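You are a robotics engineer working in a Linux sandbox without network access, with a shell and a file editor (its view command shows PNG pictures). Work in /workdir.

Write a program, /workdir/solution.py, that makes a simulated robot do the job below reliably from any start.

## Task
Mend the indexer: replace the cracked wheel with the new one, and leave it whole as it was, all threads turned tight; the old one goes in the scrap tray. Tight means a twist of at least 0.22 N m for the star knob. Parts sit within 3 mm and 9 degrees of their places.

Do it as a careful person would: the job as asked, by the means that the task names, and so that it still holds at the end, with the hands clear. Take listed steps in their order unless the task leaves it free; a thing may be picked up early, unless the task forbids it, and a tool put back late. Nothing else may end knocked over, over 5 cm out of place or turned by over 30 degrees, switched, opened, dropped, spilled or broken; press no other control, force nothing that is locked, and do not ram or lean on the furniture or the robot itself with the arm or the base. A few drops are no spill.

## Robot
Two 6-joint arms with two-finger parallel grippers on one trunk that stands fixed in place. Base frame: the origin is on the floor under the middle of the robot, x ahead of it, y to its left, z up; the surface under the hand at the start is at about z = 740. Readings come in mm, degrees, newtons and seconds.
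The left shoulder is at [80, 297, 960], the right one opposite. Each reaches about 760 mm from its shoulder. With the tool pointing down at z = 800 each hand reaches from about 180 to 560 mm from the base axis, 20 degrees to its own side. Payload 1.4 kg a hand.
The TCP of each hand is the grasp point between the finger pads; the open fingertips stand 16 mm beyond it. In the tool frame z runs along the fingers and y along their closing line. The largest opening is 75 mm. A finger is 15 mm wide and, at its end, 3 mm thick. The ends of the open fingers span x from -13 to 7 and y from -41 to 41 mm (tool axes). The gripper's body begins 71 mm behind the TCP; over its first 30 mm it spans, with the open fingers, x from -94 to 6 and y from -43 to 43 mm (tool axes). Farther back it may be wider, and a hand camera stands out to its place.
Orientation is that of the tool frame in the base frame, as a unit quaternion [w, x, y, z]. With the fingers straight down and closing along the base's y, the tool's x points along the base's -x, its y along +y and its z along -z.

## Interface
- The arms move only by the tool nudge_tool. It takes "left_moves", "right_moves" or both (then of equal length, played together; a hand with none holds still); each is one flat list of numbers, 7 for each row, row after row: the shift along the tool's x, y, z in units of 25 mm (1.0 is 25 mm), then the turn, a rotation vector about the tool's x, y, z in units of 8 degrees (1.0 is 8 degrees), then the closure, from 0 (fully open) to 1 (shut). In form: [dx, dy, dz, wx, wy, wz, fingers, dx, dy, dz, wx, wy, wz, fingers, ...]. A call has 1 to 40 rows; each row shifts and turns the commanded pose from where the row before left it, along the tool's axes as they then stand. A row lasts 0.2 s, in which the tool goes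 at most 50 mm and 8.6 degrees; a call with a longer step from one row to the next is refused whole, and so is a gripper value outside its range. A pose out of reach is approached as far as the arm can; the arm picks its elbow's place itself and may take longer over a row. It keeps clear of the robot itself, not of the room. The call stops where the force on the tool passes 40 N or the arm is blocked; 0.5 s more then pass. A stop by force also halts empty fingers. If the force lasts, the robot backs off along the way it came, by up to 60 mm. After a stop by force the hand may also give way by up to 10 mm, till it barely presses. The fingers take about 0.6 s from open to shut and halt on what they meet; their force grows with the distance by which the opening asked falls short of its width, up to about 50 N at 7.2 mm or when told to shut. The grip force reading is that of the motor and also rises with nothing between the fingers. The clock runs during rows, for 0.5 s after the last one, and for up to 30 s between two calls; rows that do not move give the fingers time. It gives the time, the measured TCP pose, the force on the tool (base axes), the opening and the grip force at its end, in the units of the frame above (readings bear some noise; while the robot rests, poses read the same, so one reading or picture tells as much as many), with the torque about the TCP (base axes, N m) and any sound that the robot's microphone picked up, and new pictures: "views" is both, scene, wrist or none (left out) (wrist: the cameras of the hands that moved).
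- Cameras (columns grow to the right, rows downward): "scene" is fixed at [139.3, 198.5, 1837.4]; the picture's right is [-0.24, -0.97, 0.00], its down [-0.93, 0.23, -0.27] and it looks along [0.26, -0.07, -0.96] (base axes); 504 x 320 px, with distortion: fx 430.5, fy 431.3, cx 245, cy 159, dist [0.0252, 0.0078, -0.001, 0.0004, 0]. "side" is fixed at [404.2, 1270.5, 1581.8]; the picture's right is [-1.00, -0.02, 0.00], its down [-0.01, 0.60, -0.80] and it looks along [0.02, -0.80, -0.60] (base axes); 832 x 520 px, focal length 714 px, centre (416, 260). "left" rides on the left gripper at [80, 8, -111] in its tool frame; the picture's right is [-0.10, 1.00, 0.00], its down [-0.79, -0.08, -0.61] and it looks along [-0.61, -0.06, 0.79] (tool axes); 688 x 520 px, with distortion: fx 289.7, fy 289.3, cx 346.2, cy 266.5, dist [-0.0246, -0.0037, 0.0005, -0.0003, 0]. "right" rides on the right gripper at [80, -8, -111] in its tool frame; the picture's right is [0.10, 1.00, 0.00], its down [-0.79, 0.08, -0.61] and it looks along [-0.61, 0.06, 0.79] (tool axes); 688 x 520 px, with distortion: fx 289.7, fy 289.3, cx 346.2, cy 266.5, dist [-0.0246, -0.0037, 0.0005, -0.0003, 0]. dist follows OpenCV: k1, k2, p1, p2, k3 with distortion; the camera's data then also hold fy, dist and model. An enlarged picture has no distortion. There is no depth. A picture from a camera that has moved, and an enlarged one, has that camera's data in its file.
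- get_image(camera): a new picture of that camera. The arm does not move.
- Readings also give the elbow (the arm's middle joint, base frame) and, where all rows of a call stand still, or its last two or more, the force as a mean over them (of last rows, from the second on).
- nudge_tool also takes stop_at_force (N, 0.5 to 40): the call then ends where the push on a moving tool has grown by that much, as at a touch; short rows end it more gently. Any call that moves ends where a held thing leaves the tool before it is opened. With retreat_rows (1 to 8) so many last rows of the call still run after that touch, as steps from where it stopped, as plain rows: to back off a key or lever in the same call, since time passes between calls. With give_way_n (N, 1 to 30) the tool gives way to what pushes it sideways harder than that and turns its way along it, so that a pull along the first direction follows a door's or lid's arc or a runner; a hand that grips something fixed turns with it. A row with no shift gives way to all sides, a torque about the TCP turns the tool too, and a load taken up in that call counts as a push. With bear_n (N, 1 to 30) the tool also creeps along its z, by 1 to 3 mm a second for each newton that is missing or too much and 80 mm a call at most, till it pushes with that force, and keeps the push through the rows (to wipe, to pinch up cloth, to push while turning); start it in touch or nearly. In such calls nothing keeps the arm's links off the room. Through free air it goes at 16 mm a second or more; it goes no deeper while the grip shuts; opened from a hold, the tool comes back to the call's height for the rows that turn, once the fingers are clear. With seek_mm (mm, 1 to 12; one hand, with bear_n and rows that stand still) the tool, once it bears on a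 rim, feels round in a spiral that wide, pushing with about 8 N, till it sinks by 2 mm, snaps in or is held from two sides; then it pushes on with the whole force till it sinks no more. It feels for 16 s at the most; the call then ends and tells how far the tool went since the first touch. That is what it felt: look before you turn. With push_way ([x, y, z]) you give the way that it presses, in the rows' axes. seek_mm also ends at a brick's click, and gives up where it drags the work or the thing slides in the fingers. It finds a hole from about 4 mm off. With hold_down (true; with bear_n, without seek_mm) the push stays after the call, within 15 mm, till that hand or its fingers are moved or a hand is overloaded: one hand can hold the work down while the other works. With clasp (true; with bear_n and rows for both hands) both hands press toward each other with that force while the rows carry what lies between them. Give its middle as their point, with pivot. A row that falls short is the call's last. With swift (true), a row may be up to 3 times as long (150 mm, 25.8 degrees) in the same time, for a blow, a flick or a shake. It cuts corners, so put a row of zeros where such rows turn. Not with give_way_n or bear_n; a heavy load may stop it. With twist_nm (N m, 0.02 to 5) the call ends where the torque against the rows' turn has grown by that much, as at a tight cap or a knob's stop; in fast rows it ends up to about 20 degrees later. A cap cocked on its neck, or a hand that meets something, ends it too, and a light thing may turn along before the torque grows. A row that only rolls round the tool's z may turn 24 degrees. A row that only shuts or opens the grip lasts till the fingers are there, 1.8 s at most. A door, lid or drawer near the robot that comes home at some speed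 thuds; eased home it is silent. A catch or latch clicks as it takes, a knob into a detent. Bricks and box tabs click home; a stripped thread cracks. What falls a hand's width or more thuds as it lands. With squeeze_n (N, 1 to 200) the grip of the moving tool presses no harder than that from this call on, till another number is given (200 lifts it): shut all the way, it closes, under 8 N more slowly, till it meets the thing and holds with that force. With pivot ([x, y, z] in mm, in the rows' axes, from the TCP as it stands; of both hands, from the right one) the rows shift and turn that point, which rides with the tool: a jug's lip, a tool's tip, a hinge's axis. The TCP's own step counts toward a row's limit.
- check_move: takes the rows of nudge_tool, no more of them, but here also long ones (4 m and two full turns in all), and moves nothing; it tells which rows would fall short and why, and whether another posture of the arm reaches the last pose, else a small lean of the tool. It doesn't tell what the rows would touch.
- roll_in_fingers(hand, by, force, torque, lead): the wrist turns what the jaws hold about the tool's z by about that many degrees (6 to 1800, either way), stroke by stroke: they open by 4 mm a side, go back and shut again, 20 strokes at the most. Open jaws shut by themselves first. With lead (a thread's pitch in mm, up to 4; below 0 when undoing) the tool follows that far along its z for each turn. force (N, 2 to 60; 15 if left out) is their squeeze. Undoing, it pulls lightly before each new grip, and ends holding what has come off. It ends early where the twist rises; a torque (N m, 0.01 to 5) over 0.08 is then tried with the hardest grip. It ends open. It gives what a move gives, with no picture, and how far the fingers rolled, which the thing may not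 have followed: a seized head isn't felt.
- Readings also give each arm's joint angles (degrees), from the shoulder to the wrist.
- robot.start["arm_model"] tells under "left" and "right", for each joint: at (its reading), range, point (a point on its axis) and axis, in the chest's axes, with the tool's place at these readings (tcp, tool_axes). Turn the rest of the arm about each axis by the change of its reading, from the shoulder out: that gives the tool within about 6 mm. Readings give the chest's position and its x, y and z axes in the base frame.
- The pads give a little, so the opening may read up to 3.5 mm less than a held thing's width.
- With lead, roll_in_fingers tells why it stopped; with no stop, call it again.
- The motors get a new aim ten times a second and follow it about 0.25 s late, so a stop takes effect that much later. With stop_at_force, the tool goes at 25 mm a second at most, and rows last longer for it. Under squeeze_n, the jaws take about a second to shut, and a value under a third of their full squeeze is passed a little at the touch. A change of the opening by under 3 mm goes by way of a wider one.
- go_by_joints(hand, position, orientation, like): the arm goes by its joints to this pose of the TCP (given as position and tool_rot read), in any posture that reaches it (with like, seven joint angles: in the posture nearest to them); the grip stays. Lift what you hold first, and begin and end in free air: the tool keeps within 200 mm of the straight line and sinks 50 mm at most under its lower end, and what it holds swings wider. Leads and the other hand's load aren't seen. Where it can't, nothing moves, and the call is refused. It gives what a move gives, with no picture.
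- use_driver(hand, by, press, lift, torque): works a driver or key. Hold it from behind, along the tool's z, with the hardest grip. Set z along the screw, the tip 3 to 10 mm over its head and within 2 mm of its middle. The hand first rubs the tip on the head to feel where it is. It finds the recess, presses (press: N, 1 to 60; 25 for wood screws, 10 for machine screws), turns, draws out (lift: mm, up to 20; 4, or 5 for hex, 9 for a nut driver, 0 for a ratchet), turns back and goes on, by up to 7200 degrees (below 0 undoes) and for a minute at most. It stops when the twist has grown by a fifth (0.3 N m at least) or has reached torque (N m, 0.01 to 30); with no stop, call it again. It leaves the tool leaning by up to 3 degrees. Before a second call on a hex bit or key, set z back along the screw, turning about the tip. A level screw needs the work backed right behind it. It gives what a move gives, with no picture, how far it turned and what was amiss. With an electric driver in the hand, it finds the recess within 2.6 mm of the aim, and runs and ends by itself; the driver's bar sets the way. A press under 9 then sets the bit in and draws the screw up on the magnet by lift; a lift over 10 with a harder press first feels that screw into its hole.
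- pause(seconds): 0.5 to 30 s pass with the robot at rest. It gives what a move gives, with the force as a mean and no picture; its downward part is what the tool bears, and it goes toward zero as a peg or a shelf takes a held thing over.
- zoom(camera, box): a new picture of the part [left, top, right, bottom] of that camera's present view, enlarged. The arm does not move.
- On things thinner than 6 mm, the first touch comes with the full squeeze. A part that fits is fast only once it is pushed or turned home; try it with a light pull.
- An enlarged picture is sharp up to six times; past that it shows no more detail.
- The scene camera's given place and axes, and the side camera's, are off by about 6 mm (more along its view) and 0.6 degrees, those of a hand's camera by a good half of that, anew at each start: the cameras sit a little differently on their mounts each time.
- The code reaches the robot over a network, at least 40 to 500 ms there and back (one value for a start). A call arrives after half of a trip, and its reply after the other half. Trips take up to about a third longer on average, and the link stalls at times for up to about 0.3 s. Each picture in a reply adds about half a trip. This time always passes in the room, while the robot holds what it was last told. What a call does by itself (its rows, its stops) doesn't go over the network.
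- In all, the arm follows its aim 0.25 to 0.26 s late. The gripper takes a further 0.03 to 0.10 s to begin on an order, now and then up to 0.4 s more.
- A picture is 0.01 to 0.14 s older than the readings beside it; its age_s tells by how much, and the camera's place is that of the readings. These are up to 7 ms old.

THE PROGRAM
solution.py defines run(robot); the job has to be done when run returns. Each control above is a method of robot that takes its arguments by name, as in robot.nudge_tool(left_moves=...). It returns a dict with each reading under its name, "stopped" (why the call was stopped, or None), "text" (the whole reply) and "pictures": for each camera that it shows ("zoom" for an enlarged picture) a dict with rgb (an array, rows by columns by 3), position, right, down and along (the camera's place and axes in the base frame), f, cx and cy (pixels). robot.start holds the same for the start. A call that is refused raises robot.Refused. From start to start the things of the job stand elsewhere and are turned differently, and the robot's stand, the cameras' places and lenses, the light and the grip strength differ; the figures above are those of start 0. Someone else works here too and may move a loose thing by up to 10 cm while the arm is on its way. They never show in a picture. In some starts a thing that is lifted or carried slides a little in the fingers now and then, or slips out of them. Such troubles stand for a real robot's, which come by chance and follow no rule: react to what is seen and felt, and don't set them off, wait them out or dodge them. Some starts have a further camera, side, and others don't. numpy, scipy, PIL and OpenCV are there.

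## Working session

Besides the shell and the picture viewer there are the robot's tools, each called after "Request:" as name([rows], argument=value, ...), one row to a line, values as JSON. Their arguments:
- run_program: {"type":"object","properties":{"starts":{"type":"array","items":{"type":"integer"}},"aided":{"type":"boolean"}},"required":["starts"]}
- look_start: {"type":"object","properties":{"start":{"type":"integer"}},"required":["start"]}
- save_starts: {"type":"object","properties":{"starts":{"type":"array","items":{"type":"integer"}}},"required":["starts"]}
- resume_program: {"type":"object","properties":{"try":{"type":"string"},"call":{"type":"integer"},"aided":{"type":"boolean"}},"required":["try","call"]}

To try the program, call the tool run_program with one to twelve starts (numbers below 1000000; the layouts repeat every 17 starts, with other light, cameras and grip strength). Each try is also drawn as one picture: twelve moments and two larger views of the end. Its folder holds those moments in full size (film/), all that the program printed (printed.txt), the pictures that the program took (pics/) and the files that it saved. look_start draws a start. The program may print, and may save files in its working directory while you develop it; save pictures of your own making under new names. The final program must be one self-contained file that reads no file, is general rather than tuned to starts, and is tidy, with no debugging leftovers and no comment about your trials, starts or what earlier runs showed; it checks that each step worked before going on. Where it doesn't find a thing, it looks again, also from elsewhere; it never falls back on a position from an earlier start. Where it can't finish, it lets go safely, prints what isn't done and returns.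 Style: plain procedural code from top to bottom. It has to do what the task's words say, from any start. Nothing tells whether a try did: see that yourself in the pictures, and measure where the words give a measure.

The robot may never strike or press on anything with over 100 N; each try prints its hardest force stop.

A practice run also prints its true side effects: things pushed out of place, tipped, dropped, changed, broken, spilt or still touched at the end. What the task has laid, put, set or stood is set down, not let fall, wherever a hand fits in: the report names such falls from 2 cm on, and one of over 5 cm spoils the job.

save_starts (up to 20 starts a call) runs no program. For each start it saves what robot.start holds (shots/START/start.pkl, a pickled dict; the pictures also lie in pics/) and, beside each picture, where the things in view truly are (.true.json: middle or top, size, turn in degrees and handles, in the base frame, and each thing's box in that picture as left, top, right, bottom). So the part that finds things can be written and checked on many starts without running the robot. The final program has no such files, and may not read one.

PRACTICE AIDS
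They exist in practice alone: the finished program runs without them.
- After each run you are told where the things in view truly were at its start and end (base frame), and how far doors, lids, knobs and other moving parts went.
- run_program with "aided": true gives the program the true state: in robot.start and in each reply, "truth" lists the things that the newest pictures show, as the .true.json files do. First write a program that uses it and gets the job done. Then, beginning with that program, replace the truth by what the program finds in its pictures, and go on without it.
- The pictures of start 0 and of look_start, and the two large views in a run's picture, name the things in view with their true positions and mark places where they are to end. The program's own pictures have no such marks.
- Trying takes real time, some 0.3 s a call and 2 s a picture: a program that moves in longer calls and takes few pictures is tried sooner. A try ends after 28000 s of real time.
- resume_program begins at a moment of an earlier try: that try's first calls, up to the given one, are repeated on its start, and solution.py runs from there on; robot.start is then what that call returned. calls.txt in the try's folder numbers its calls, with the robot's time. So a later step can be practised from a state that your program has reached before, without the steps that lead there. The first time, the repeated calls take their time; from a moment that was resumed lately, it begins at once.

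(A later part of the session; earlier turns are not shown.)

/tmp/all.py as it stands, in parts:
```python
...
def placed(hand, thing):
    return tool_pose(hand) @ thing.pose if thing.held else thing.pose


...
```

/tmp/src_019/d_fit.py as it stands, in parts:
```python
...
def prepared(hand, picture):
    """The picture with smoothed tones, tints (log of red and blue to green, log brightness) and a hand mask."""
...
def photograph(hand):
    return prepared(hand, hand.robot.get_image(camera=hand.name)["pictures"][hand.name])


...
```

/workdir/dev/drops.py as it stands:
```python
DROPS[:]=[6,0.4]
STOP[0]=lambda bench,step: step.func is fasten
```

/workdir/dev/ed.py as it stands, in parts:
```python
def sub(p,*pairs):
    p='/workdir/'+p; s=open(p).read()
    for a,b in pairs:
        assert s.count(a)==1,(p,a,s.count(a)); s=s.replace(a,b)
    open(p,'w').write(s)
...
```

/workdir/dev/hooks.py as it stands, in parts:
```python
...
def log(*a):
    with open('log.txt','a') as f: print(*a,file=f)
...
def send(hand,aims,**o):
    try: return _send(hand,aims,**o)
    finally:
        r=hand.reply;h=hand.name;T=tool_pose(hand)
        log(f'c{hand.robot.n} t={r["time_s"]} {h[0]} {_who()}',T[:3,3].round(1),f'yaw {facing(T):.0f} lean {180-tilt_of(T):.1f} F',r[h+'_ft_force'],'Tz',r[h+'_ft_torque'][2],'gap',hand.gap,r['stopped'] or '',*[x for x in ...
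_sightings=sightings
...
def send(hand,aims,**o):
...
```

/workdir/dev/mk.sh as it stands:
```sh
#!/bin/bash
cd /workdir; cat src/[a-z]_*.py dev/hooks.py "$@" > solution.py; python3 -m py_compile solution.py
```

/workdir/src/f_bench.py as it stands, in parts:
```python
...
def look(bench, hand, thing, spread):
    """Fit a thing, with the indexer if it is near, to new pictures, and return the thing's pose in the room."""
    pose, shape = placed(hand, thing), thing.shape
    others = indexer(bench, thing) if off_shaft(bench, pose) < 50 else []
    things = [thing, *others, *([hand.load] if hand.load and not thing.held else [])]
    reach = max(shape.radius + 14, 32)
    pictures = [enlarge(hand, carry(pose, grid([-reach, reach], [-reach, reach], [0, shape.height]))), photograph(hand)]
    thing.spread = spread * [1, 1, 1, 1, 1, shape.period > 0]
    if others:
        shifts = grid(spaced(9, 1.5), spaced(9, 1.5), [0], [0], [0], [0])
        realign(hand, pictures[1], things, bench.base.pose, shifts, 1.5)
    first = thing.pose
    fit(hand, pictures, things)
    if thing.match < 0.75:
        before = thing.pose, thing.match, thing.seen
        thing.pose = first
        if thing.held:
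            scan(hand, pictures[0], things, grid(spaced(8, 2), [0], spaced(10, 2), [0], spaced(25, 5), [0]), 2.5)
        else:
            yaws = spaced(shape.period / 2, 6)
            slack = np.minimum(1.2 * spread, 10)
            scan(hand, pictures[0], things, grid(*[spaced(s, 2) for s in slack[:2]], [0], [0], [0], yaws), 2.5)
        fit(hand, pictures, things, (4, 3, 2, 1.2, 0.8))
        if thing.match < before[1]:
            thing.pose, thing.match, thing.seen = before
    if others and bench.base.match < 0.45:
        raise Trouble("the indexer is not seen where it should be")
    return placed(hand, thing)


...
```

Request:
run_program(starts=[2], aided=true)

```text
start 2: the program ran to its end; ended at 2 s after 3 calls; force stops 0; side effects: none; picture: runs/020_start2/film.png
truly, at the start (base frame, mm): indexer base middle [361.0, 176.0, 806.0], turned -61.0 degrees; new wheel middle [400.0, 571.0, 753.0], turned 19.0 degrees; pocket wheel middle [361.0, 176.0, 830.0], turned -61.0 degrees; timing cam middle [361.0, 176.0, 845.0], turned -61.0 degrees; clamp washer middle [361.0, 176.0, 854.0], turned -61.0 degrees; star knob middle [361.0, 176.0, 867.0], turned -61.0 degrees; cracked wheel middle [361.0, 176.0, 799.0], turned -61.0 degrees; scrap tray top [387.0, -55.0, 744.0], turned -95.0 degrees; scrap tray middle [387.0, -55.0, 754.0], turned -95.0 degrees; spares tray middle [400.0, 550.0, 745.0], turned -121.0 degrees; indexer leaflet middle [707.0, 193.0, 873.0], turned -107.0 degrees
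truly, at the end (base frame, mm): indexer base middle [361.0, 176.0, 806.0], turned -61.0 degrees; new wheel middle [400.0, 571.0, 753.0], turned 19.0 degrees; pocket wheel middle [361.0, 176.0, 830.0], turned -61.0 degrees; timing cam middle [361.0, 176.0, 845.0], turned -61.0 degrees; clamp washer middle [361.0, 176.0, 854.0], turned -61.0 degrees; star knob middle [361.0, 176.0, 867.0], turned -61.0 degrees; cracked wheel middle [361.0, 176.0, 799.0], turned -61.0 degrees; scrap tray top [387.0, -55.0, 744.0], turned -95.0 degrees; scrap tray middle [387.0, -55.0, 754.0], turned -95.0 degrees; spares tray middle [400.0, 550.0, 745.0], turned -121.0 degrees; indexer leaflet middle [707.0, 193.0, 873.0], turned -107.0 degrees
[] None
[] None
None 3.31 times; it has an f, cx and cy of its own
```

```bash
cd /workdir; cat > solution.py <<'EOF'
import time
def run(robot):
    r=robot.nudge_tool(left_moves=[0,0,0,0,0,0,0],views='wrist'); print(list(r['pictures']), r.get('time_s'), r['pictures'].get('left',{}).keys())
    r=robot.nudge_tool(right_moves=[0,0,0,0,0,0,0.5],views='wrist'); print(list(r['pictures']), r.get('time_s'))
    r=robot.nudge_tool(right_moves=[0,0,0,0,0,0,0.5],views='wrist'); print(list(r['pictures']), r.get('time_s'))
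    r=robot.nudge_tool(right_moves=[0,0,0,0,0,0,0.5],views='wrist'); print(list(r['pictures']), r.get('time_s'))
EOF
```

```text
(no output)
```

Request:
run_program(starts=[2], aided=true)

```text
start 2: the program ran to its end; ended at 4 s after 4 calls; force stops 0; side effects: none; picture: runs/021_start2/film.png
truly, at the start (base frame, mm): indexer base middle [361.0, 176.0, 806.0], turned -61.0 degrees; new wheel middle [400.0, 571.0, 753.0], turned 19.0 degrees; pocket wheel middle [361.0, 176.0, 830.0], turned -61.0 degrees; timing cam middle [361.0, 176.0, 845.0], turned -61.0 degrees; clamp washer middle [361.0, 176.0, 854.0], turned -61.0 degrees; star knob middle [361.0, 176.0, 867.0], turned -61.0 degrees; cracked wheel middle [361.0, 176.0, 799.0], turned -61.0 degrees; scrap tray top [387.0, -55.0, 744.0], turned -95.0 degrees; scrap tray middle [387.0, -55.0, 754.0], turned -95.0 degrees; spares tray middle [400.0, 550.0, 745.0], turned -121.0 degrees; indexer leaflet middle [707.0, 193.0, 873.0], turned -107.0 degrees
truly, at the end (base frame, mm): indexer base middle [361.0, 176.0, 806.0], turned -61.0 degrees; new wheel middle [400.0, 571.0, 753.0], turned 19.0 degrees; pocket wheel middle [361.0, 176.0, 830.0], turned -61.0 degrees; timing cam middle [361.0, 176.0, 845.0], turned -61.0 degrees; clamp washer middle [361.0, 176.0, 854.0], turned -61.0 degrees; star knob middle [361.0, 176.0, 867.0], turned -61.0 degrees; cracked wheel middle [361.0, 176.0, 799.0], turned -61.0 degrees; scrap tray top [387.0, -55.0, 744.0], turned -95.0 degrees; scrap tray middle [387.0, -55.0, 754.0], turned -95.0 degrees; spares tray middle [400.0, 550.0, 745.0], turned -121.0 degrees; indexer leaflet middle [707.0, 193.0, 873.0], turned -107.0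 degrees
['left'] 0.9 dict_keys(['position', 'right', 'down', 'along', 'f', 'cx', 'cy', 'fy', 'dist', 'model', 'age_s', 'rgb'])
['right'] 2.2
['right'] 3.2
['right'] 4.2
```

```bash
cd /workdir; cat runs/020_start2/printed.txt | cut -c1-200; cat runs/021_start2/printed.txt | cut -c1-300
```

```text
[] None
[] None
None 3.31 times; it has an f, cx and cy of its own
['left'] 0.9 dict_keys(['position', 'right', 'down', 'along', 'f', 'cx', 'cy', 'fy', 'dist', 'model', 'age_s', 'rgb'])
['right'] 2.2
['right'] 3.2
['right'] 4.2
```

```bash
cd /workdir; sort -k2 -n /tmp/mon.txt | tail -2; cat > /tmp/e.py <<'EOF'
import sys; sys.path.insert(0,'dev')
from ed import *
sub('src/d_fit.py',('''    return prepared(hand, hand.robot.get_image(camera=hand.name)["pictures"][hand.name])''',
'''    """A picture from the hand's camera, once the arm has come to rest."""
    return prepared(hand, send(hand, [hand.aim], views="wrist")["pictures"][hand.name])'''))
sub('src/f_bench.py',('''    pose, shape = placed(hand, thing), thing.shape
''','''    whole, pose, shape = photograph(hand), placed(hand, thing), thing.shape
'''),("[0, shape.height]))), photograph(hand)]","[0, shape.height]))), whole]"))
sub('dev/hooks.py',("        log(f'c{hand.robot.n} t=","        if 'views' not in o: log(f'c{hand.robot.n} t="))
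EOF
python3 /tmp/e.py; bash dev/mk.sh dev/drops.py; cat > dev/names.py <<'EOF'
# crude check for undefined and unused global names, long lines
import ast,builtins,sys,symtable
src=open(sys.argv[1]).read(); top=symtable.symtable(src,'s','exec')
defined={s.get_name() for s in top.get_symbols() if s.is_assigned() or s.is_imported() or s.is_namespace()}; used=set()
def walk(t):
    for s in t.get_symbols():
        if s.is_referenced() and (s.is_global() or t is top):
            used.add(s.get_name())
            if s.get_name() not in defined and not hasattr(builtins,s.get_name()): print('undefined',s.get_name(),'in',t.get_name())
        if t is not top and s.is_local() and s.is_assigned() and not s.is_referenced() and s.get_name()!='_' and not any(s.get_name() in [x.get_name() for x in c.get_symbols()] for c in t.get_children()): print('unused local',s.get_name(),t.get_name())
    for c in t.get_children(): walk(c)
walk(top); print('unused',defined-used)
print('long',[i for i,l in enumerate(src.split('\n'),1) if len(l)>120], 'lines',src.count('\n'))
EOF
cat src/[a-z]_*.py > /tmp/all.py; python3 dev/names.py /tmp/all.py
```

```text
22:41:27 1485 31 1.16
22:37:27 1546 31 5.93
unused local __init__ Record
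unused local along edges_of
unused local ones edges_of
unused local side prepared
unused local from_base in_camera
unused local viewer scan
unused local orange sight_indexer
unused local pose sight_indexer
unused local twins sight
unused local in_tray clearance
unused local rim overhung
unused local start grip_knob
unused local knob turn_knob
unused local middle places_in_tray
unused {'run'}
long [1027] lines 1602
```

Request:
run_program(starts=[51,57,60,63,65,66,67,54,58,61,52,59], aided=true)

```text
start 51: the program crashed; ended at 0 s after 0 calls; force stops 0; side effects: none; picture: runs/022_start51/film.png
truly, at the start (base frame, mm): indexer base middle [424.0, 162.0, 806.0], turned -104.0 degrees; new wheel middle [401.0, 530.0, 753.0], turned -135.0 degrees; pocket wheel middle [424.0, 162.0, 830.0], turned -104.0 degrees; timing cam middle [424.0, 162.0, 845.0], turned -104.0 degrees; clamp washer middle [424.0, 162.0, 854.0], turned -104.0 degrees; star knob middle [424.0, 162.0, 867.0], turned -104.0 degrees; cracked wheel middle [424.0, 162.0, 799.0], turned -104.0 degrees; scrap tray top [449.0, -80.0, 744.0], turned -88.0 degrees; scrap tray middle [449.0, -80.0, 754.0], turned -88.0 degrees; spares tray middle [426.0, 502.0, 745.0], turned -100.0 degrees
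truly, at the end (base frame, mm): indexer base middle [424.0, 162.0, 806.0], turned -104.0 degrees; new wheel middle [401.0, 530.0, 753.0], turned -135.0 degrees; pocket wheel middle [424.0, 162.0, 830.0], turned -104.0 degrees; timing cam middle [424.0, 162.0, 845.0], turned -104.0 degrees; clamp washer middle [424.0, 162.0, 854.0], turned -104.0 degrees; star knob middle [424.0, 162.0, 867.0], turned -104.0 degrees; cracked wheel middle [424.0, 162.0, 799.0], turned -104.0 degrees; scrap tray top [449.0, -80.0, 744.0], turned -88.0 degrees; scrap tray middle [449.0, -80.0, 754.0], turned -88.0 degrees; spares tray middle [426.0, 502.0, 745.0], turned -100.0 degrees
Traceback (most recent call last):
  File "solution.py", line 1693, in run
    def run(robot): _run(Counted(robot))
                    ~~~~^^^^^^^^^^^^^^^^
  File "solution.py", line 1599, in run
    setbacks = 0 if ready and worked(robot, next_step(bench)) else setbacks + 1
                                            ~~~~~~~~~^^^^^^^
  File "solution.py", line 1688, in next_step
    _B[0]=bench; save_state(bench,_K[0]); _K[0]+=1; step=_next(bench)
                 ~~~~~~~~~~^^^^^^^^^^^^^
  File "solution.py", line 1671, in save_state
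    with open(f'state{k}.pkl','wb') as f: _P(f).dump((R.n,_N[0],R.start,bench))
                                          ~~~~~~~~~~^^^^^^^^^^^^^^^^^^^^^^^^^^^
_pickle.PicklingError: Can't pickle <class '<run_path>.Record'>: import of module '<run_path>' failed

start 57: the program crashed; ended at 0 s after 0 calls; force stops 0; side effects: none; picture: runs/022_start57/film.png
truly, at the start (base frame, mm): indexer base middle [373.0, 224.0, 806.0], turned -75.0 degrees; new wheel middle [385.0, 447.0, 753.0], turned 80.0 degrees; pocket wheel middle [373.0, 224.0, 830.0], turned -75.0 degrees; timing cam middle [373.0, 224.0, 845.0], turned -75.0 degrees; clamp washer middle [373.0, 224.0, 854.0], turned -75.0 degrees; star knob middle [373.0, 224.0, 867.0], turned -75.0 degrees; cracked wheel middle [373.0, 224.0, 799.0], turned -75.0 degrees; scrap tray top [336.0, -22.0, 744.0], turned -89.0 degrees; scrap tray middle [336.0, -22.0, 754.0], turned -89.0 degrees; spares tray middle [387.0, 474.0, 745.0], turned -107.0 degrees
truly, at the end (base frame, mm): indexer base middle [373.0, 224.0, 806.0], turned -75.0 degrees; new wheel middle [385.0, 447.0, 753.0], turned 80.0 degrees; pocket wheel middle [373.0, 224.0, 830.0], turned -75.0 degrees; timing cam middle [373.0, 224.0, 845.0], turned -75.0 degrees; clamp washer middle [373.0, 224.0, 854.0], turned -75.0 degrees; star knob middle [373.0, 224.0, 867.0], turned -75.0 degrees; cracked wheel middle [373.0, 224.0, 799.0], turned -75.0 degrees; scrap tray top [336.0, -22.0, 744.0], turned -89.0 degrees; scrap tray middle [336.0, -22.0, 754.0], turned -89.0 degrees; spares tray middle [387.0, 474.0, 745.0], turned -107.0 degrees
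Traceback (most recent call last):
  File "solution.py", line 1693, in run
    def run(robot): _run(Counted(robot))
                    ~~~~^^^^^^^^^^^^^^^^
  File "solution.py", line 1599, in run
    setbacks = 0 if ready and worked(robot, next_step(bench)) else setbacks + 1
                                            ~~~~~~~~~^^^^^^^
  File "solution.py", line 1688, in next_step
    _B[0]=bench; save_state(bench,_K[0]); _K[0]+=1; step=_next(bench)
                 ~~~~~~~~~~^^^^^^^^^^^^^
  File "solution.py", line 1671, in save_state
    with open(f'state{k}.pkl','wb') as f: _P(f).dump((R.n,_N[0],R.start,bench))
                                          ~~~~~~~~~~^^^^^^^^^^^^^^^^^^^^^^^^^^^
_pickle.PicklingError: Can't pickle <class '<run_path>.Record'>: import of module '<run_path>' failed

start 60: the program crashed; ended at 0 s after 0 calls; force stops 0; side effects: none; picture: runs/022_start60/film.png
truly, at the start (base frame, mm): indexer base middle [310.0, 81.0, 806.0], turned -41.0 degrees; new wheel middle [418.0, 410.0, 753.0], turned -78.0 degrees; pocket wheel middle [310.0, 81.0, 830.0], turned -41.0 degrees; timing cam middle [310.0, 81.0, 845.0], turned -41.0 degrees; clamp washer middle [310.0, 81.0, 854.0], turned -41.0 degrees; star knob middle [310.0, 81.0, 867.0], turned -41.0 degrees; cracked wheel middle [310.0, 81.0, 799.0], turned -41.0 degrees; scrap tray top [361.0, -150.0, 744.0], turned -98.0 degrees; scrap tray middle [361.0, -150.0, 754.0], turned -98.0 degrees; spares tray middle [410.0, 408.0, 745.0], turned -78.0 degrees
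truly, at the end (base frame, mm): indexer base middle [310.0, 81.0, 806.0], turned -41.0 degrees; new wheel middle [418.0, 410.0, 753.0], turned -78.0 degrees; pocket wheel middle [310.0, 81.0, 830.0], turned -41.0 degrees; timing cam middle [310.0, 81.0, 845.0], turned -41.0 degrees; clamp washer middle [310.0, 81.0, 854.0], turned -41.0 degrees; star knob middle [310.0, 81.0, 867.0], turned -41.0 degrees; cracked wheel middle [310.0, 81.0, 799.0], turned -41.0 degrees; scrap tray top [361.0, -150.0, 744.0], turned -98.0 degrees; scrap tray middle [361.0, -150.0, 754.0], turned -98.0 degrees; spares tray middle [410.0, 408.0, 745.0], turned -78.0 degrees
Traceback (most recent call last):
  File "solution.py", line 1693, in run
    def run(robot): _run(Counted(robot))
                    ~~~~^^^^^^^^^^^^^^^^
  File "solution.py", line 1599, in run
    setbacks = 0 if ready and worked(robot, next_step(bench)) else setbacks + 1
                                            ~~~~~~~~~^^^^^^^
  File "solution.py", line 1688, in next_step
    _B[0]=bench; save_state(bench,_K[0]); _K[0]+=1; step=_next(bench)
                 ~~~~~~~~~~^^^^^^^^^^^^^
  File "solution.py", line 1671, in save_state
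    with open(f'state{k}.pkl','wb') as f: _P(f).dump((R.n,_N[0],R.start,bench))
                                          ~~~~~~~~~~^^^^^^^^^^^^^^^^^^^^^^^^^^^
_pickle.PicklingError: Can't pickle <class '<run_path>.Record'>: import of module '<run_path>' failed

start 63: the program crashed; ended at 0 s after 0 calls; force stops 0; side effects: none; picture: runs/022_start63/film.png
truly, at the start (base frame, mm): indexer base middle [426.0, 52.0, 806.0], turned -44.0 degrees; new wheel middle [401.0, 329.0, 753.0], turned 158.0 degrees; pocket wheel middle [426.0, 52.0, 830.0], turned -44.0 degrees; timing cam middle [426.0, 52.0, 845.0], turned -44.0 degrees; clamp washer middle [426.0, 52.0, 854.0], turned -44.0 degrees; star knob middle [426.0, 52.0, 867.0], turned -44.0 degrees; cracked wheel middle [426.0, 52.0, 799.0], turned -44.0 degrees; scrap tray top [407.0, -219.0, 744.0], turned -105.0 degrees; scrap tray middle [407.0, -219.0, 754.0], turned -105.0 degrees; spares tray middle [428.0, 309.0, 745.0], turned -80.0 degrees
truly, at the end (base frame, mm): indexer base middle [426.0, 52.0, 806.0], turned -44.0 degrees; new wheel middle [401.0, 329.0, 753.0], turned 158.0 degrees; pocket wheel middle [426.0, 52.0, 830.0], turned -44.0 degrees; timing cam middle [426.0, 52.0, 845.0], turned -44.0 degrees; clamp washer middle [426.0, 52.0, 854.0], turned -44.0 degrees; star knob middle [426.0, 52.0, 867.0], turned -44.0 degrees; cracked wheel middle [426.0, 52.0, 799.0], turned -44.0 degrees; scrap tray top [407.0, -219.0, 744.0], turned -105.0 degrees; scrap tray middle [407.0, -219.0, 754.0], turned -105.0 degrees; spares tray middle [428.0, 309.0, 745.0], turned -80.0 degrees
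Traceback (most recent call last):
  File "solution.py", line 1693, in run
    def run(robot): _run(Counted(robot))
                    ~~~~^^^^^^^^^^^^^^^^
  File "solution.py", line 1599, in run
    setbacks = 0 if ready and worked(robot, next_step(bench)) else setbacks + 1
                                            ~~~~~~~~~^^^^^^^
  File "solution.py", line 1688, in next_step
    _B[0]=bench; save_state(bench,_K[0]); _K[0]+=1; step=_next(bench)
                 ~~~~~~~~~~^^^^^^^^^^^^^
  File "solution.py", line 1671, in save_state
    with open(f'state{k}.pkl','wb') as f: _P(f).dump((R.n,_N[0],R.start,bench))
                                          ~~~~~~~~~~^^^^^^^^^^^^^^^^^^^^^^^^^^^
_pickle.PicklingError: Can't pickle <class '<run_path>.Record'>: import of module '<run_path>' failed

start 65: the program crashed; ended at 0 s after 0 calls; force stops 0; side effects: none; picture: runs/022_start65/film.png
truly, at the start (base frame, mm): indexer base middle [402.0, 105.0, 806.0], turned -53.0 degrees; new wheel middle [381.0, 442.0, 753.0], turned 23.0 degrees; pocket wheel middle [402.0, 105.0, 830.0], turned -53.0 degrees; timing cam middle [402.0, 105.0, 845.0], turned -53.0 degrees; clamp washer middle [402.0, 105.0, 854.0], turned -53.0 degrees; star knob middle [402.0, 105.0, 867.0], turned -53.0 degrees; cracked wheel middle [402.0, 105.0, 799.0], turned -53.0 degrees; scrap tray top [548.0, -239.0, 744.0], turned -93.0 degrees; spares tray middle [389.0, 421.0, 745.0], turned -118.0 degrees; scrap tray middle [548.0, -239.0, 754.0], turned -93.0 degrees
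truly, at the end (base frame, mm): indexer base middle [402.0, 105.0, 806.0], turned -53.0 degrees; new wheel middle [381.0, 442.0, 753.0], turned 23.0 degrees; pocket wheel middle [402.0, 105.0, 830.0], turned -53.0 degrees; timing cam middle [402.0, 105.0, 845.0], turned -53.0 degrees; clamp washer middle [402.0, 105.0, 854.0], turned -53.0 degrees; star knob middle [402.0, 105.0, 867.0], turned -53.0 degrees; cracked wheel middle [402.0, 105.0, 799.0], turned -53.0 degrees; scrap tray top [548.0, -239.0, 744.0], turned -93.0 degrees; spares tray middle [389.0, 421.0, 745.0], turned -118.0 degrees; scrap tray middle [548.0, -239.0, 754.0], turned -93.0 degrees
Traceback (most recent call last):
  File "solution.py", line 1693, in run
    def run(robot): _run(Counted(robot))
                    ~~~~^^^^^^^^^^^^^^^^
  File "solution.py", line 1599, in run
    setbacks = 0 if ready and worked(robot, next_step(bench)) else setbacks + 1
                                            ~~~~~~~~~^^^^^^^
  File "solution.py", line 1688, in next_step
    _B[0]=bench; save_state(bench,_K[0]); _K[0]+=1; step=_next(bench)
                 ~~~~~~~~~~^^^^^^^^^^^^^
  File "solution.py", line 1671, in save_state
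    with open(f'state{k}.pkl','wb') as f: _P(f).dump((R.n,_N[0],R.start,bench))
                                          ~~~~~~~~~~^^^^^^^^^^^^^^^^^^^^^^^^^^^
_pickle.PicklingError: Can't pickle <class '<run_path>.Record'>: import of module '<run_path>' failed

start 66: the program crashed; ended at 0 s after 0 calls; force stops 0; side effects: none; picture: runs/022_start66/film.png
truly, at the start (base frame, mm): indexer base middle [342.0, 44.0, 806.0], turned -41.0 degrees; new wheel middle [462.0, 282.0, 753.0], turned 167.0 degrees; pocket wheel middle [342.0, 44.0, 830.0], turned -41.0 degrees; timing cam middle [342.0, 44.0, 845.0], turned -41.0 degrees; clamp washer middle [342.0, 44.0, 854.0], turned -41.0 degrees; star knob middle [342.0, 44.0, 867.0], turned -41.0 degrees; cracked wheel middle [342.0, 44.0, 799.0], turned -41.0 degrees; scrap tray top [414.0, -280.0, 744.0], turned -70.0 degrees; spares tray middle [461.0, 310.0, 745.0], turned -102.0 degrees; scrap tray middle [414.0, -280.0, 754.0], turned -70.0 degrees
truly, at the end (base frame, mm): indexer base middle [342.0, 44.0, 806.0], turned -41.0 degrees; new wheel middle [462.0, 282.0, 753.0], turned 167.0 degrees; pocket wheel middle [342.0, 44.0, 830.0], turned -41.0 degrees; timing cam middle [342.0, 44.0, 845.0], turned -41.0 degrees; clamp washer middle [342.0, 44.0, 854.0], turned -41.0 degrees; star knob middle [342.0, 44.0, 867.0], turned -41.0 degrees; cracked wheel middle [342.0, 44.0, 799.0], turned -41.0 degrees; scrap tray top [414.0, -280.0, 744.0], turned -70.0 degrees; spares tray middle [461.0, 310.0, 745.0], turned -102.0 degrees; scrap tray middle [414.0, -280.0, 754.0], turned -70.0 degrees
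Traceback (most recent call last):
  File "solution.py", line 1693, in run
    def run(robot): _run(Counted(robot))
                    ~~~~^^^^^^^^^^^^^^^^
  File "solution.py", line 1599, in run
    setbacks = 0 if ready and worked(robot, next_step(bench)) else setbacks + 1
                                            ~~~~~~~~~^^^^^^^
  File "solution.py", line 1688, in next_step
    _B[0]=bench; save_state(bench,_K[0]); _K[0]+=1; step=_next(bench)
                 ~~~~~~~~~~^^^^^^^^^^^^^
  File "solution.py", line 1671, in save_state
    with open(f'state{k}.pkl','wb') as f: _P(f).dump((R.n,_N[0],R.start,bench))
                                          ~~~~~~~~~~^^^^^^^^^^^^^^^^^^^^^^^^^^^
_pickle.PicklingError: Can't pickle <class '<run_path>.Record'>: import of module '<run_path>' failed

start 67: the program crashed; ended at 0 s after 0 calls; force stops 0; side effects: none; picture: runs/022_start67/film.png
truly, at the start (base frame, mm): indexer base middle [390.0, 54.0, 806.0], turned -122.0 degrees; new wheel middle [498.0, 310.0, 753.0], turned -52.0 degrees; pocket wheel middle [390.0, 54.0, 830.0], turned -122.0 degrees; timing cam middle [390.0, 54.0, 845.0], turned -122.0 degrees; clamp washer middle [390.0, 54.0, 854.0], turned -122.0 degrees; star knob middle [390.0, 54.0, 867.0], turned -122.0 degrees; cracked wheel middle [390.0, 54.0, 799.0], turned -122.0 degrees; scrap tray top [474.0, -224.0, 744.0], turned -57.0 degrees; scrap tray middle [474.0, -224.0, 754.0], turned -57.0 degrees; spares tray middle [511.0, 331.0, 745.0], turned -94.0 degrees
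truly, at the end (base frame, mm): indexer base middle [390.0, 54.0, 806.0], turned -122.0 degrees; new wheel middle [498.0, 310.0, 753.0], turned -52.0 degrees; pocket wheel middle [390.0, 54.0, 830.0], turned -122.0 degrees; timing cam middle [390.0, 54.0, 845.0], turned -122.0 degrees; clamp washer middle [390.0, 54.0, 854.0], turned -122.0 degrees; star knob middle [390.0, 54.0, 867.0], turned -122.0 degrees; cracked wheel middle [390.0, 54.0, 799.0], turned -122.0 degrees; scrap tray top [474.0, -224.0, 744.0], turned -57.0 degrees; scrap tray middle [474.0, -224.0, 754.0], turned -57.0 degrees; spares tray middle [511.0, 331.0, 745.0], turned -94.0 degrees
Traceback (most recent call last):
  File "solution.py", line 1693, in run
    def run(robot): _run(Counted(robot))
                    ~~~~^^^^^^^^^^^^^^^^
  File "solution.py", line 1599, in run
    setbacks = 0 if ready and worked(robot, next_step(bench)) else setbacks + 1
                                            ~~~~~~~~~^^^^^^^
  File "solution.py", line 1688, in next_step
    _B[0]=bench; save_state(bench,_K[0]); _K[0]+=1; step=_next(bench)
                 ~~~~~~~~~~^^^^^^^^^^^^^
  File "solution.py", line 1671, in save_state
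    with open(f'state{k}.pkl','wb') as f: _P(f).dump((R.n,_N[0],R.start,bench))
                                          ~~~~~~~~~~^^^^^^^^^^^^^^^^^^^^^^^^^^^
_pickle.PicklingError: Can't pickle <class '<run_path>.Record'>: import of module '<run_path>' failed

start 54: the program crashed; ended at 0 s after 0 calls; force stops 0; side effects: none; picture: runs/022_start54/film.png
truly, at the start (base frame, mm): indexer base middle [459.0, 99.0, 806.0], turned -127.0 degrees; new wheel middle [515.0, 463.0, 753.0], turned -54.0 degrees; pocket wheel middle [459.0, 99.0, 830.0], turned -127.0 degrees; timing cam middle [459.0, 99.0, 845.0], turned -127.0 degrees; clamp washer middle [459.0, 99.0, 854.0], turned -127.0 degrees; star knob middle [459.0, 99.0, 867.0], turned -127.0 degrees; cracked wheel middle [459.0, 99.0, 799.0], turned -127.0 degrees; scrap tray top [467.0, -146.0, 744.0], turned -86.0 degrees; scrap tray middle [467.0, -146.0, 754.0], turned -86.0 degrees; spares tray middle [539.0, 470.0, 745.0], turned -81.0 degrees
truly, at the end (base frame, mm): indexer base middle [459.0, 99.0, 806.0], turned -127.0 degrees; new wheel middle [515.0, 463.0, 753.0], turned -54.0 degrees; pocket wheel middle [459.0, 99.0, 830.0], turned -127.0 degrees; timing cam middle [459.0, 99.0, 845.0], turned -127.0 degrees; clamp washer middle [459.0, 99.0, 854.0], turned -127.0 degrees; star knob middle [459.0, 99.0, 867.0], turned -127.0 degrees; cracked wheel middle [459.0, 99.0, 799.0], turned -127.0 degrees; scrap tray top [467.0, -146.0, 744.0], turned -86.0 degrees; scrap tray middle [467.0, -146.0, 754.0], turned -86.0 degrees; spares tray middle [539.0, 470.0, 745.0], turned -81.0 degrees
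Traceback (most recent call last):
  File "solution.py", line 1693, in run
    def run(robot): _run(Counted(robot))
                    ~~~~^^^^^^^^^^^^^^^^
  File "solution.py", line 1599, in run
    setbacks = 0 if ready and worked(robot, next_step(bench)) else setbacks + 1
                                            ~~~~~~~~~^^^^^^^
  File "solution.py", line 1688, in next_step
    _B[0]=bench; save_state(bench,_K[0]); _K[0]+=1; step=_next(bench)
                 ~~~~~~~~~~^^^^^^^^^^^^^
  File "solution.py", line 1671, in save_state
    with open(f'state{k}.pkl','wb') as f: _P(f).dump((R.n,_N[0],R.start,bench))
                                          ~~~~~~~~~~^^^^^^^^^^^^^^^^^^^^^^^^^^^
_pickle.PicklingError: Can't pickle <class '<run_path>.Record'>: import of module '<run_path>' failed

start 58: the program crashed; ended at 0 s after 0 calls; force stops 0; side effects: none; picture: runs/022_start58/film.png
truly, at the start (base frame, mm): indexer base middle [382.0, 173.0, 806.0], turned -67.0 degrees; new wheel middle [513.0, 410.0, 753.0], turned -85.0 degrees; pocket wheel middle [382.0, 173.0, 830.0], turned -67.0 degrees; timing cam middle [382.0, 173.0, 845.0], turned -67.0 degrees; clamp washer middle [382.0, 173.0, 854.0], turned -67.0 degrees; star knob middle [382.0, 173.0, 867.0], turned -67.0 degrees; cracked wheel middle [382.0, 173.0, 799.0], turned -67.0 degrees; scrap tray top [453.0, -140.0, 744.0], turned -83.0 degrees; scrap tray middle [453.0, -140.0, 754.0], turned -83.0 degrees; spares tray middle [505.0, 409.0, 745.0], turned -85.0 degrees
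truly, at the end (base frame, mm): indexer base middle [382.0, 173.0, 806.0], turned -67.0 degrees; new wheel middle [513.0, 410.0, 753.0], turned -85.0 degrees; pocket wheel middle [382.0, 173.0, 830.0], turned -67.0 degrees; timing cam middle [382.0, 173.0, 845.0], turned -67.0 degrees; clamp washer middle [382.0, 173.0, 854.0], turned -67.0 degrees; star knob middle [382.0, 173.0, 867.0], turned -67.0 degrees; cracked wheel middle [382.0, 173.0, 799.0], turned -67.0 degrees; scrap tray top [453.0, -140.0, 744.0], turned -83.0 degrees; scrap tray middle [453.0, -140.0, 754.0], turned -83.0 degrees; spares tray middle [505.0, 409.0, 745.0], turned -85.0 degrees
Traceback (most recent call last):
  File "solution.py", line 1693, in run
    def run(robot): _run(Counted(robot))
                    ~~~~^^^^^^^^^^^^^^^^
  File "solution.py", line 1599, in run
    setbacks = 0 if ready and worked(robot, next_step(bench)) else setbacks + 1
                                            ~~~~~~~~~^^^^^^^
  File "solution.py", line 1688, in next_step
    _B[0]=bench; save_state(bench,_K[0]); _K[0]+=1; step=_next(bench)
                 ~~~~~~~~~~^^^^^^^^^^^^^
  File "solution.py", line 1671, in save_state
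    with open(f'state{k}.pkl','wb') as f: _P(f).dump((R.n,_N[0],R.start,bench))
                                          ~~~~~~~~~~^^^^^^^^^^^^^^^^^^^^^^^^^^^
_pickle.PicklingError: Can't pickle <class '<run_path>.Record'>: import of module '<run_path>' failed

start 61: the program crashed; ended at 0 s after 0 calls; force stops 0; side effects: none; picture: runs/022_start61/film.png
truly, at the start (base frame, mm): indexer base middle [458.0, 163.0, 806.0], turned -143.0 degrees; new wheel middle [524.0, 526.0, 753.0], turned -162.0 degrees; pocket wheel middle [458.0, 163.0, 830.0], turned -143.0 degrees; timing cam middle [458.0, 163.0, 845.0], turned -143.0 degrees; clamp washer middle [458.0, 163.0, 854.0], turned -143.0 degrees; star knob middle [458.0, 163.0, 867.0], turned -143.0 degrees; cracked wheel middle [458.0, 163.0, 799.0], turned -143.0 degrees; scrap tray top [499.0, -97.0, 744.0], turned -120.0 degrees; scrap tray middle [499.0, -97.0, 754.0], turned -120.0 degrees; spares tray middle [547.0, 512.0, 745.0], turned -73.0 degrees
truly, at the end (base frame, mm): indexer base middle [458.0, 163.0, 806.0], turned -143.0 degrees; new wheel middle [524.0, 526.0, 753.0], turned -162.0 degrees; pocket wheel middle [458.0, 163.0, 830.0], turned -143.0 degrees; timing cam middle [458.0, 163.0, 845.0], turned -143.0 degrees; clamp washer middle [458.0, 163.0, 854.0], turned -143.0 degrees; star knob middle [458.0, 163.0, 867.0], turned -143.0 degrees; cracked wheel middle [458.0, 163.0, 799.0], turned -143.0 degrees; scrap tray top [499.0, -97.0, 744.0], turned -120.0 degrees; scrap tray middle [499.0, -97.0, 754.0], turned -120.0 degrees; spares tray middle [547.0, 512.0, 745.0], turned -73.0 degrees
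Traceback (most recent call last):
  File "solution.py", line 1693, in run
    def run(robot): _run(Counted(robot))
                    ~~~~^^^^^^^^^^^^^^^^
  File "solution.py", line 1599, in run
    setbacks = 0 if ready and worked(robot, next_step(bench)) else setbacks + 1
                                            ~~~~~~~~~^^^^^^^
  File "solution.py", line 1688, in next_step
    _B[0]=bench; save_state(bench,_K[0]); _K[0]+=1; step=_next(bench)
                 ~~~~~~~~~~^^^^^^^^^^^^^
  File "solution.py", line 1671, in save_state
    with open(f'state{k}.pkl','wb') as f: _P(f).dump((R.n,_N[0],R.start,bench))
                                          ~~~~~~~~~~^^^^^^^^^^^^^^^^^^^^^^^^^^^
_pickle.PicklingError: Can't pickle <class '<run_path>.Record'>: import of module '<run_path>' failed

start 52: the program crashed; ended at 0 s after 0 calls; force stops 0; side effects: none; picture: runs/022_start52/film.png
truly, at the start (base frame, mm): indexer base middle [349.0, 62.0, 806.0], turned -91.0 degrees; new wheel middle [366.0, 245.0, 749.0], turned 38.0 degrees; pocket wheel middle [349.0, 62.0, 830.0], turned -91.0 degrees; timing cam middle [349.0, 62.0, 845.0], turned -91.0 degrees; clamp washer middle [349.0, 62.0, 854.0], turned -91.0 degrees; star knob middle [349.0, 62.0, 867.0], turned -91.0 degrees; cracked wheel middle [349.0, 62.0, 799.0], turned -91.0 degrees; scrap tray top [399.0, -202.0, 744.0], turned -87.0 degrees; scrap tray middle [399.0, -202.0, 754.0], turned -87.0 degrees; spares tray middle [368.0, 413.0, 745.0], turned -82.0 degrees
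truly, at the end (base frame, mm): indexer base middle [349.0, 62.0, 806.0], turned -91.0 degrees; new wheel middle [366.0, 245.0, 749.0], turned 38.0 degrees; pocket wheel middle [349.0, 62.0, 830.0], turned -91.0 degrees; timing cam middle [349.0, 62.0, 845.0], turned -91.0 degrees; clamp washer middle [349.0, 62.0, 854.0], turned -91.0 degrees; star knob middle [349.0, 62.0, 867.0], turned -91.0 degrees; cracked wheel middle [349.0, 62.0, 799.0], turned -91.0 degrees; scrap tray top [399.0, -202.0, 744.0], turned -87.0 degrees; scrap tray middle [399.0, -202.0, 754.0], turned -87.0 degrees; spares tray middle [368.0, 413.0, 745.0], turned -82.0 degrees
Traceback (most recent call last):
  File "solution.py", line 1693, in run
    def run(robot): _run(Counted(robot))
                    ~~~~^^^^^^^^^^^^^^^^
  File "solution.py", line 1599, in run
    setbacks = 0 if ready and worked(robot, next_step(bench)) else setbacks + 1
                                            ~~~~~~~~~^^^^^^^
  File "solution.py", line 1688, in next_step
    _B[0]=bench; save_state(bench,_K[0]); _K[0]+=1; step=_next(bench)
                 ~~~~~~~~~~^^^^^^^^^^^^^
  File "solution.py", line 1671, in save_state
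    with open(f'state{k}.pkl','wb') as f: _P(f).dump((R.n,_N[0],R.start,bench))
                                          ~~~~~~~~~~^^^^^^^^^^^^^^^^^^^^^^^^^^^
_pickle.PicklingError: Can't pickle <class '<run_path>.Record'>: import of module '<run_path>' failed

start 59: the program crashed; ended at 0 s after 0 calls; force stops 0; side effects: none; picture: runs/022_start59/film.png
truly, at the start (base frame, mm): indexer base middle [481.0, 111.0, 806.0], turned -124.0 degrees; new wheel middle [571.0, 470.0, 753.0], turned -77.0 degrees; pocket wheel middle [481.0, 111.0, 830.0], turned -124.0 degrees; timing cam middle [481.0, 111.0, 845.0], turned -124.0 degrees; clamp washer middle [481.0, 111.0, 854.0], turned -124.0 degrees; star knob middle [481.0, 111.0, 867.0], turned -124.0 degrees; cracked wheel middle [481.0, 111.0, 799.0], turned -124.0 degrees; scrap tray top [550.0, -134.0, 744.0], turned -73.0 degrees; scrap tray middle [550.0, -134.0, 754.0], turned -73.0 degrees; spares tray middle [572.0, 478.0, 745.0], turned -55.0 degrees
truly, at the end (base frame, mm): indexer base middle [481.0, 111.0, 806.0], turned -124.0 degrees; new wheel middle [571.0, 470.0, 753.0], turned -77.0 degrees; pocket wheel middle [481.0, 111.0, 830.0], turned -124.0 degrees; timing cam middle [481.0, 111.0, 845.0], turned -124.0 degrees; clamp washer middle [481.0, 111.0, 854.0], turned -124.0 degrees; star knob middle [481.0, 111.0, 867.0], turned -124.0 degrees; cracked wheel middle [481.0, 111.0, 799.0], turned -124.0 degrees; scrap tray top [550.0, -134.0, 744.0], turned -73.0 degrees; scrap tray middle [550.0, -134.0, 754.0], turned -73.0 degrees; spares tray middle [572.0, 478.0, 745.0], turned -55.0 degrees
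Traceback (most recent call last):
  File "solution.py", line 1693, in run
    def run(robot): _run(Counted(robot))
                    ~~~~^^^^^^^^^^^^^^^^
  File "solution.py", line 1599, in run
    setbacks = 0 if ready and worked(robot, next_step(bench)) else setbacks + 1
                                            ~~~~~~~~~^^^^^^^
  File "solution.py", line 1688, in next_step
    _B[0]=bench; save_state(bench,_K[0]); _K[0]+=1; step=_next(bench)
                 ~~~~~~~~~~^^^^^^^^^^^^^
  File "solution.py", line 1671, in save_state
    with open(f'state{k}.pkl','wb') as f: _P(f).dump((R.n,_N[0],R.start,bench))
                                          ~~~~~~~~~~^^^^^^^^^^^^^^^^^^^^^^^^^^^
_pickle.PicklingError: Can't pickle <class '<run_path>.Record'>: import of module '<run_path>' failed
```

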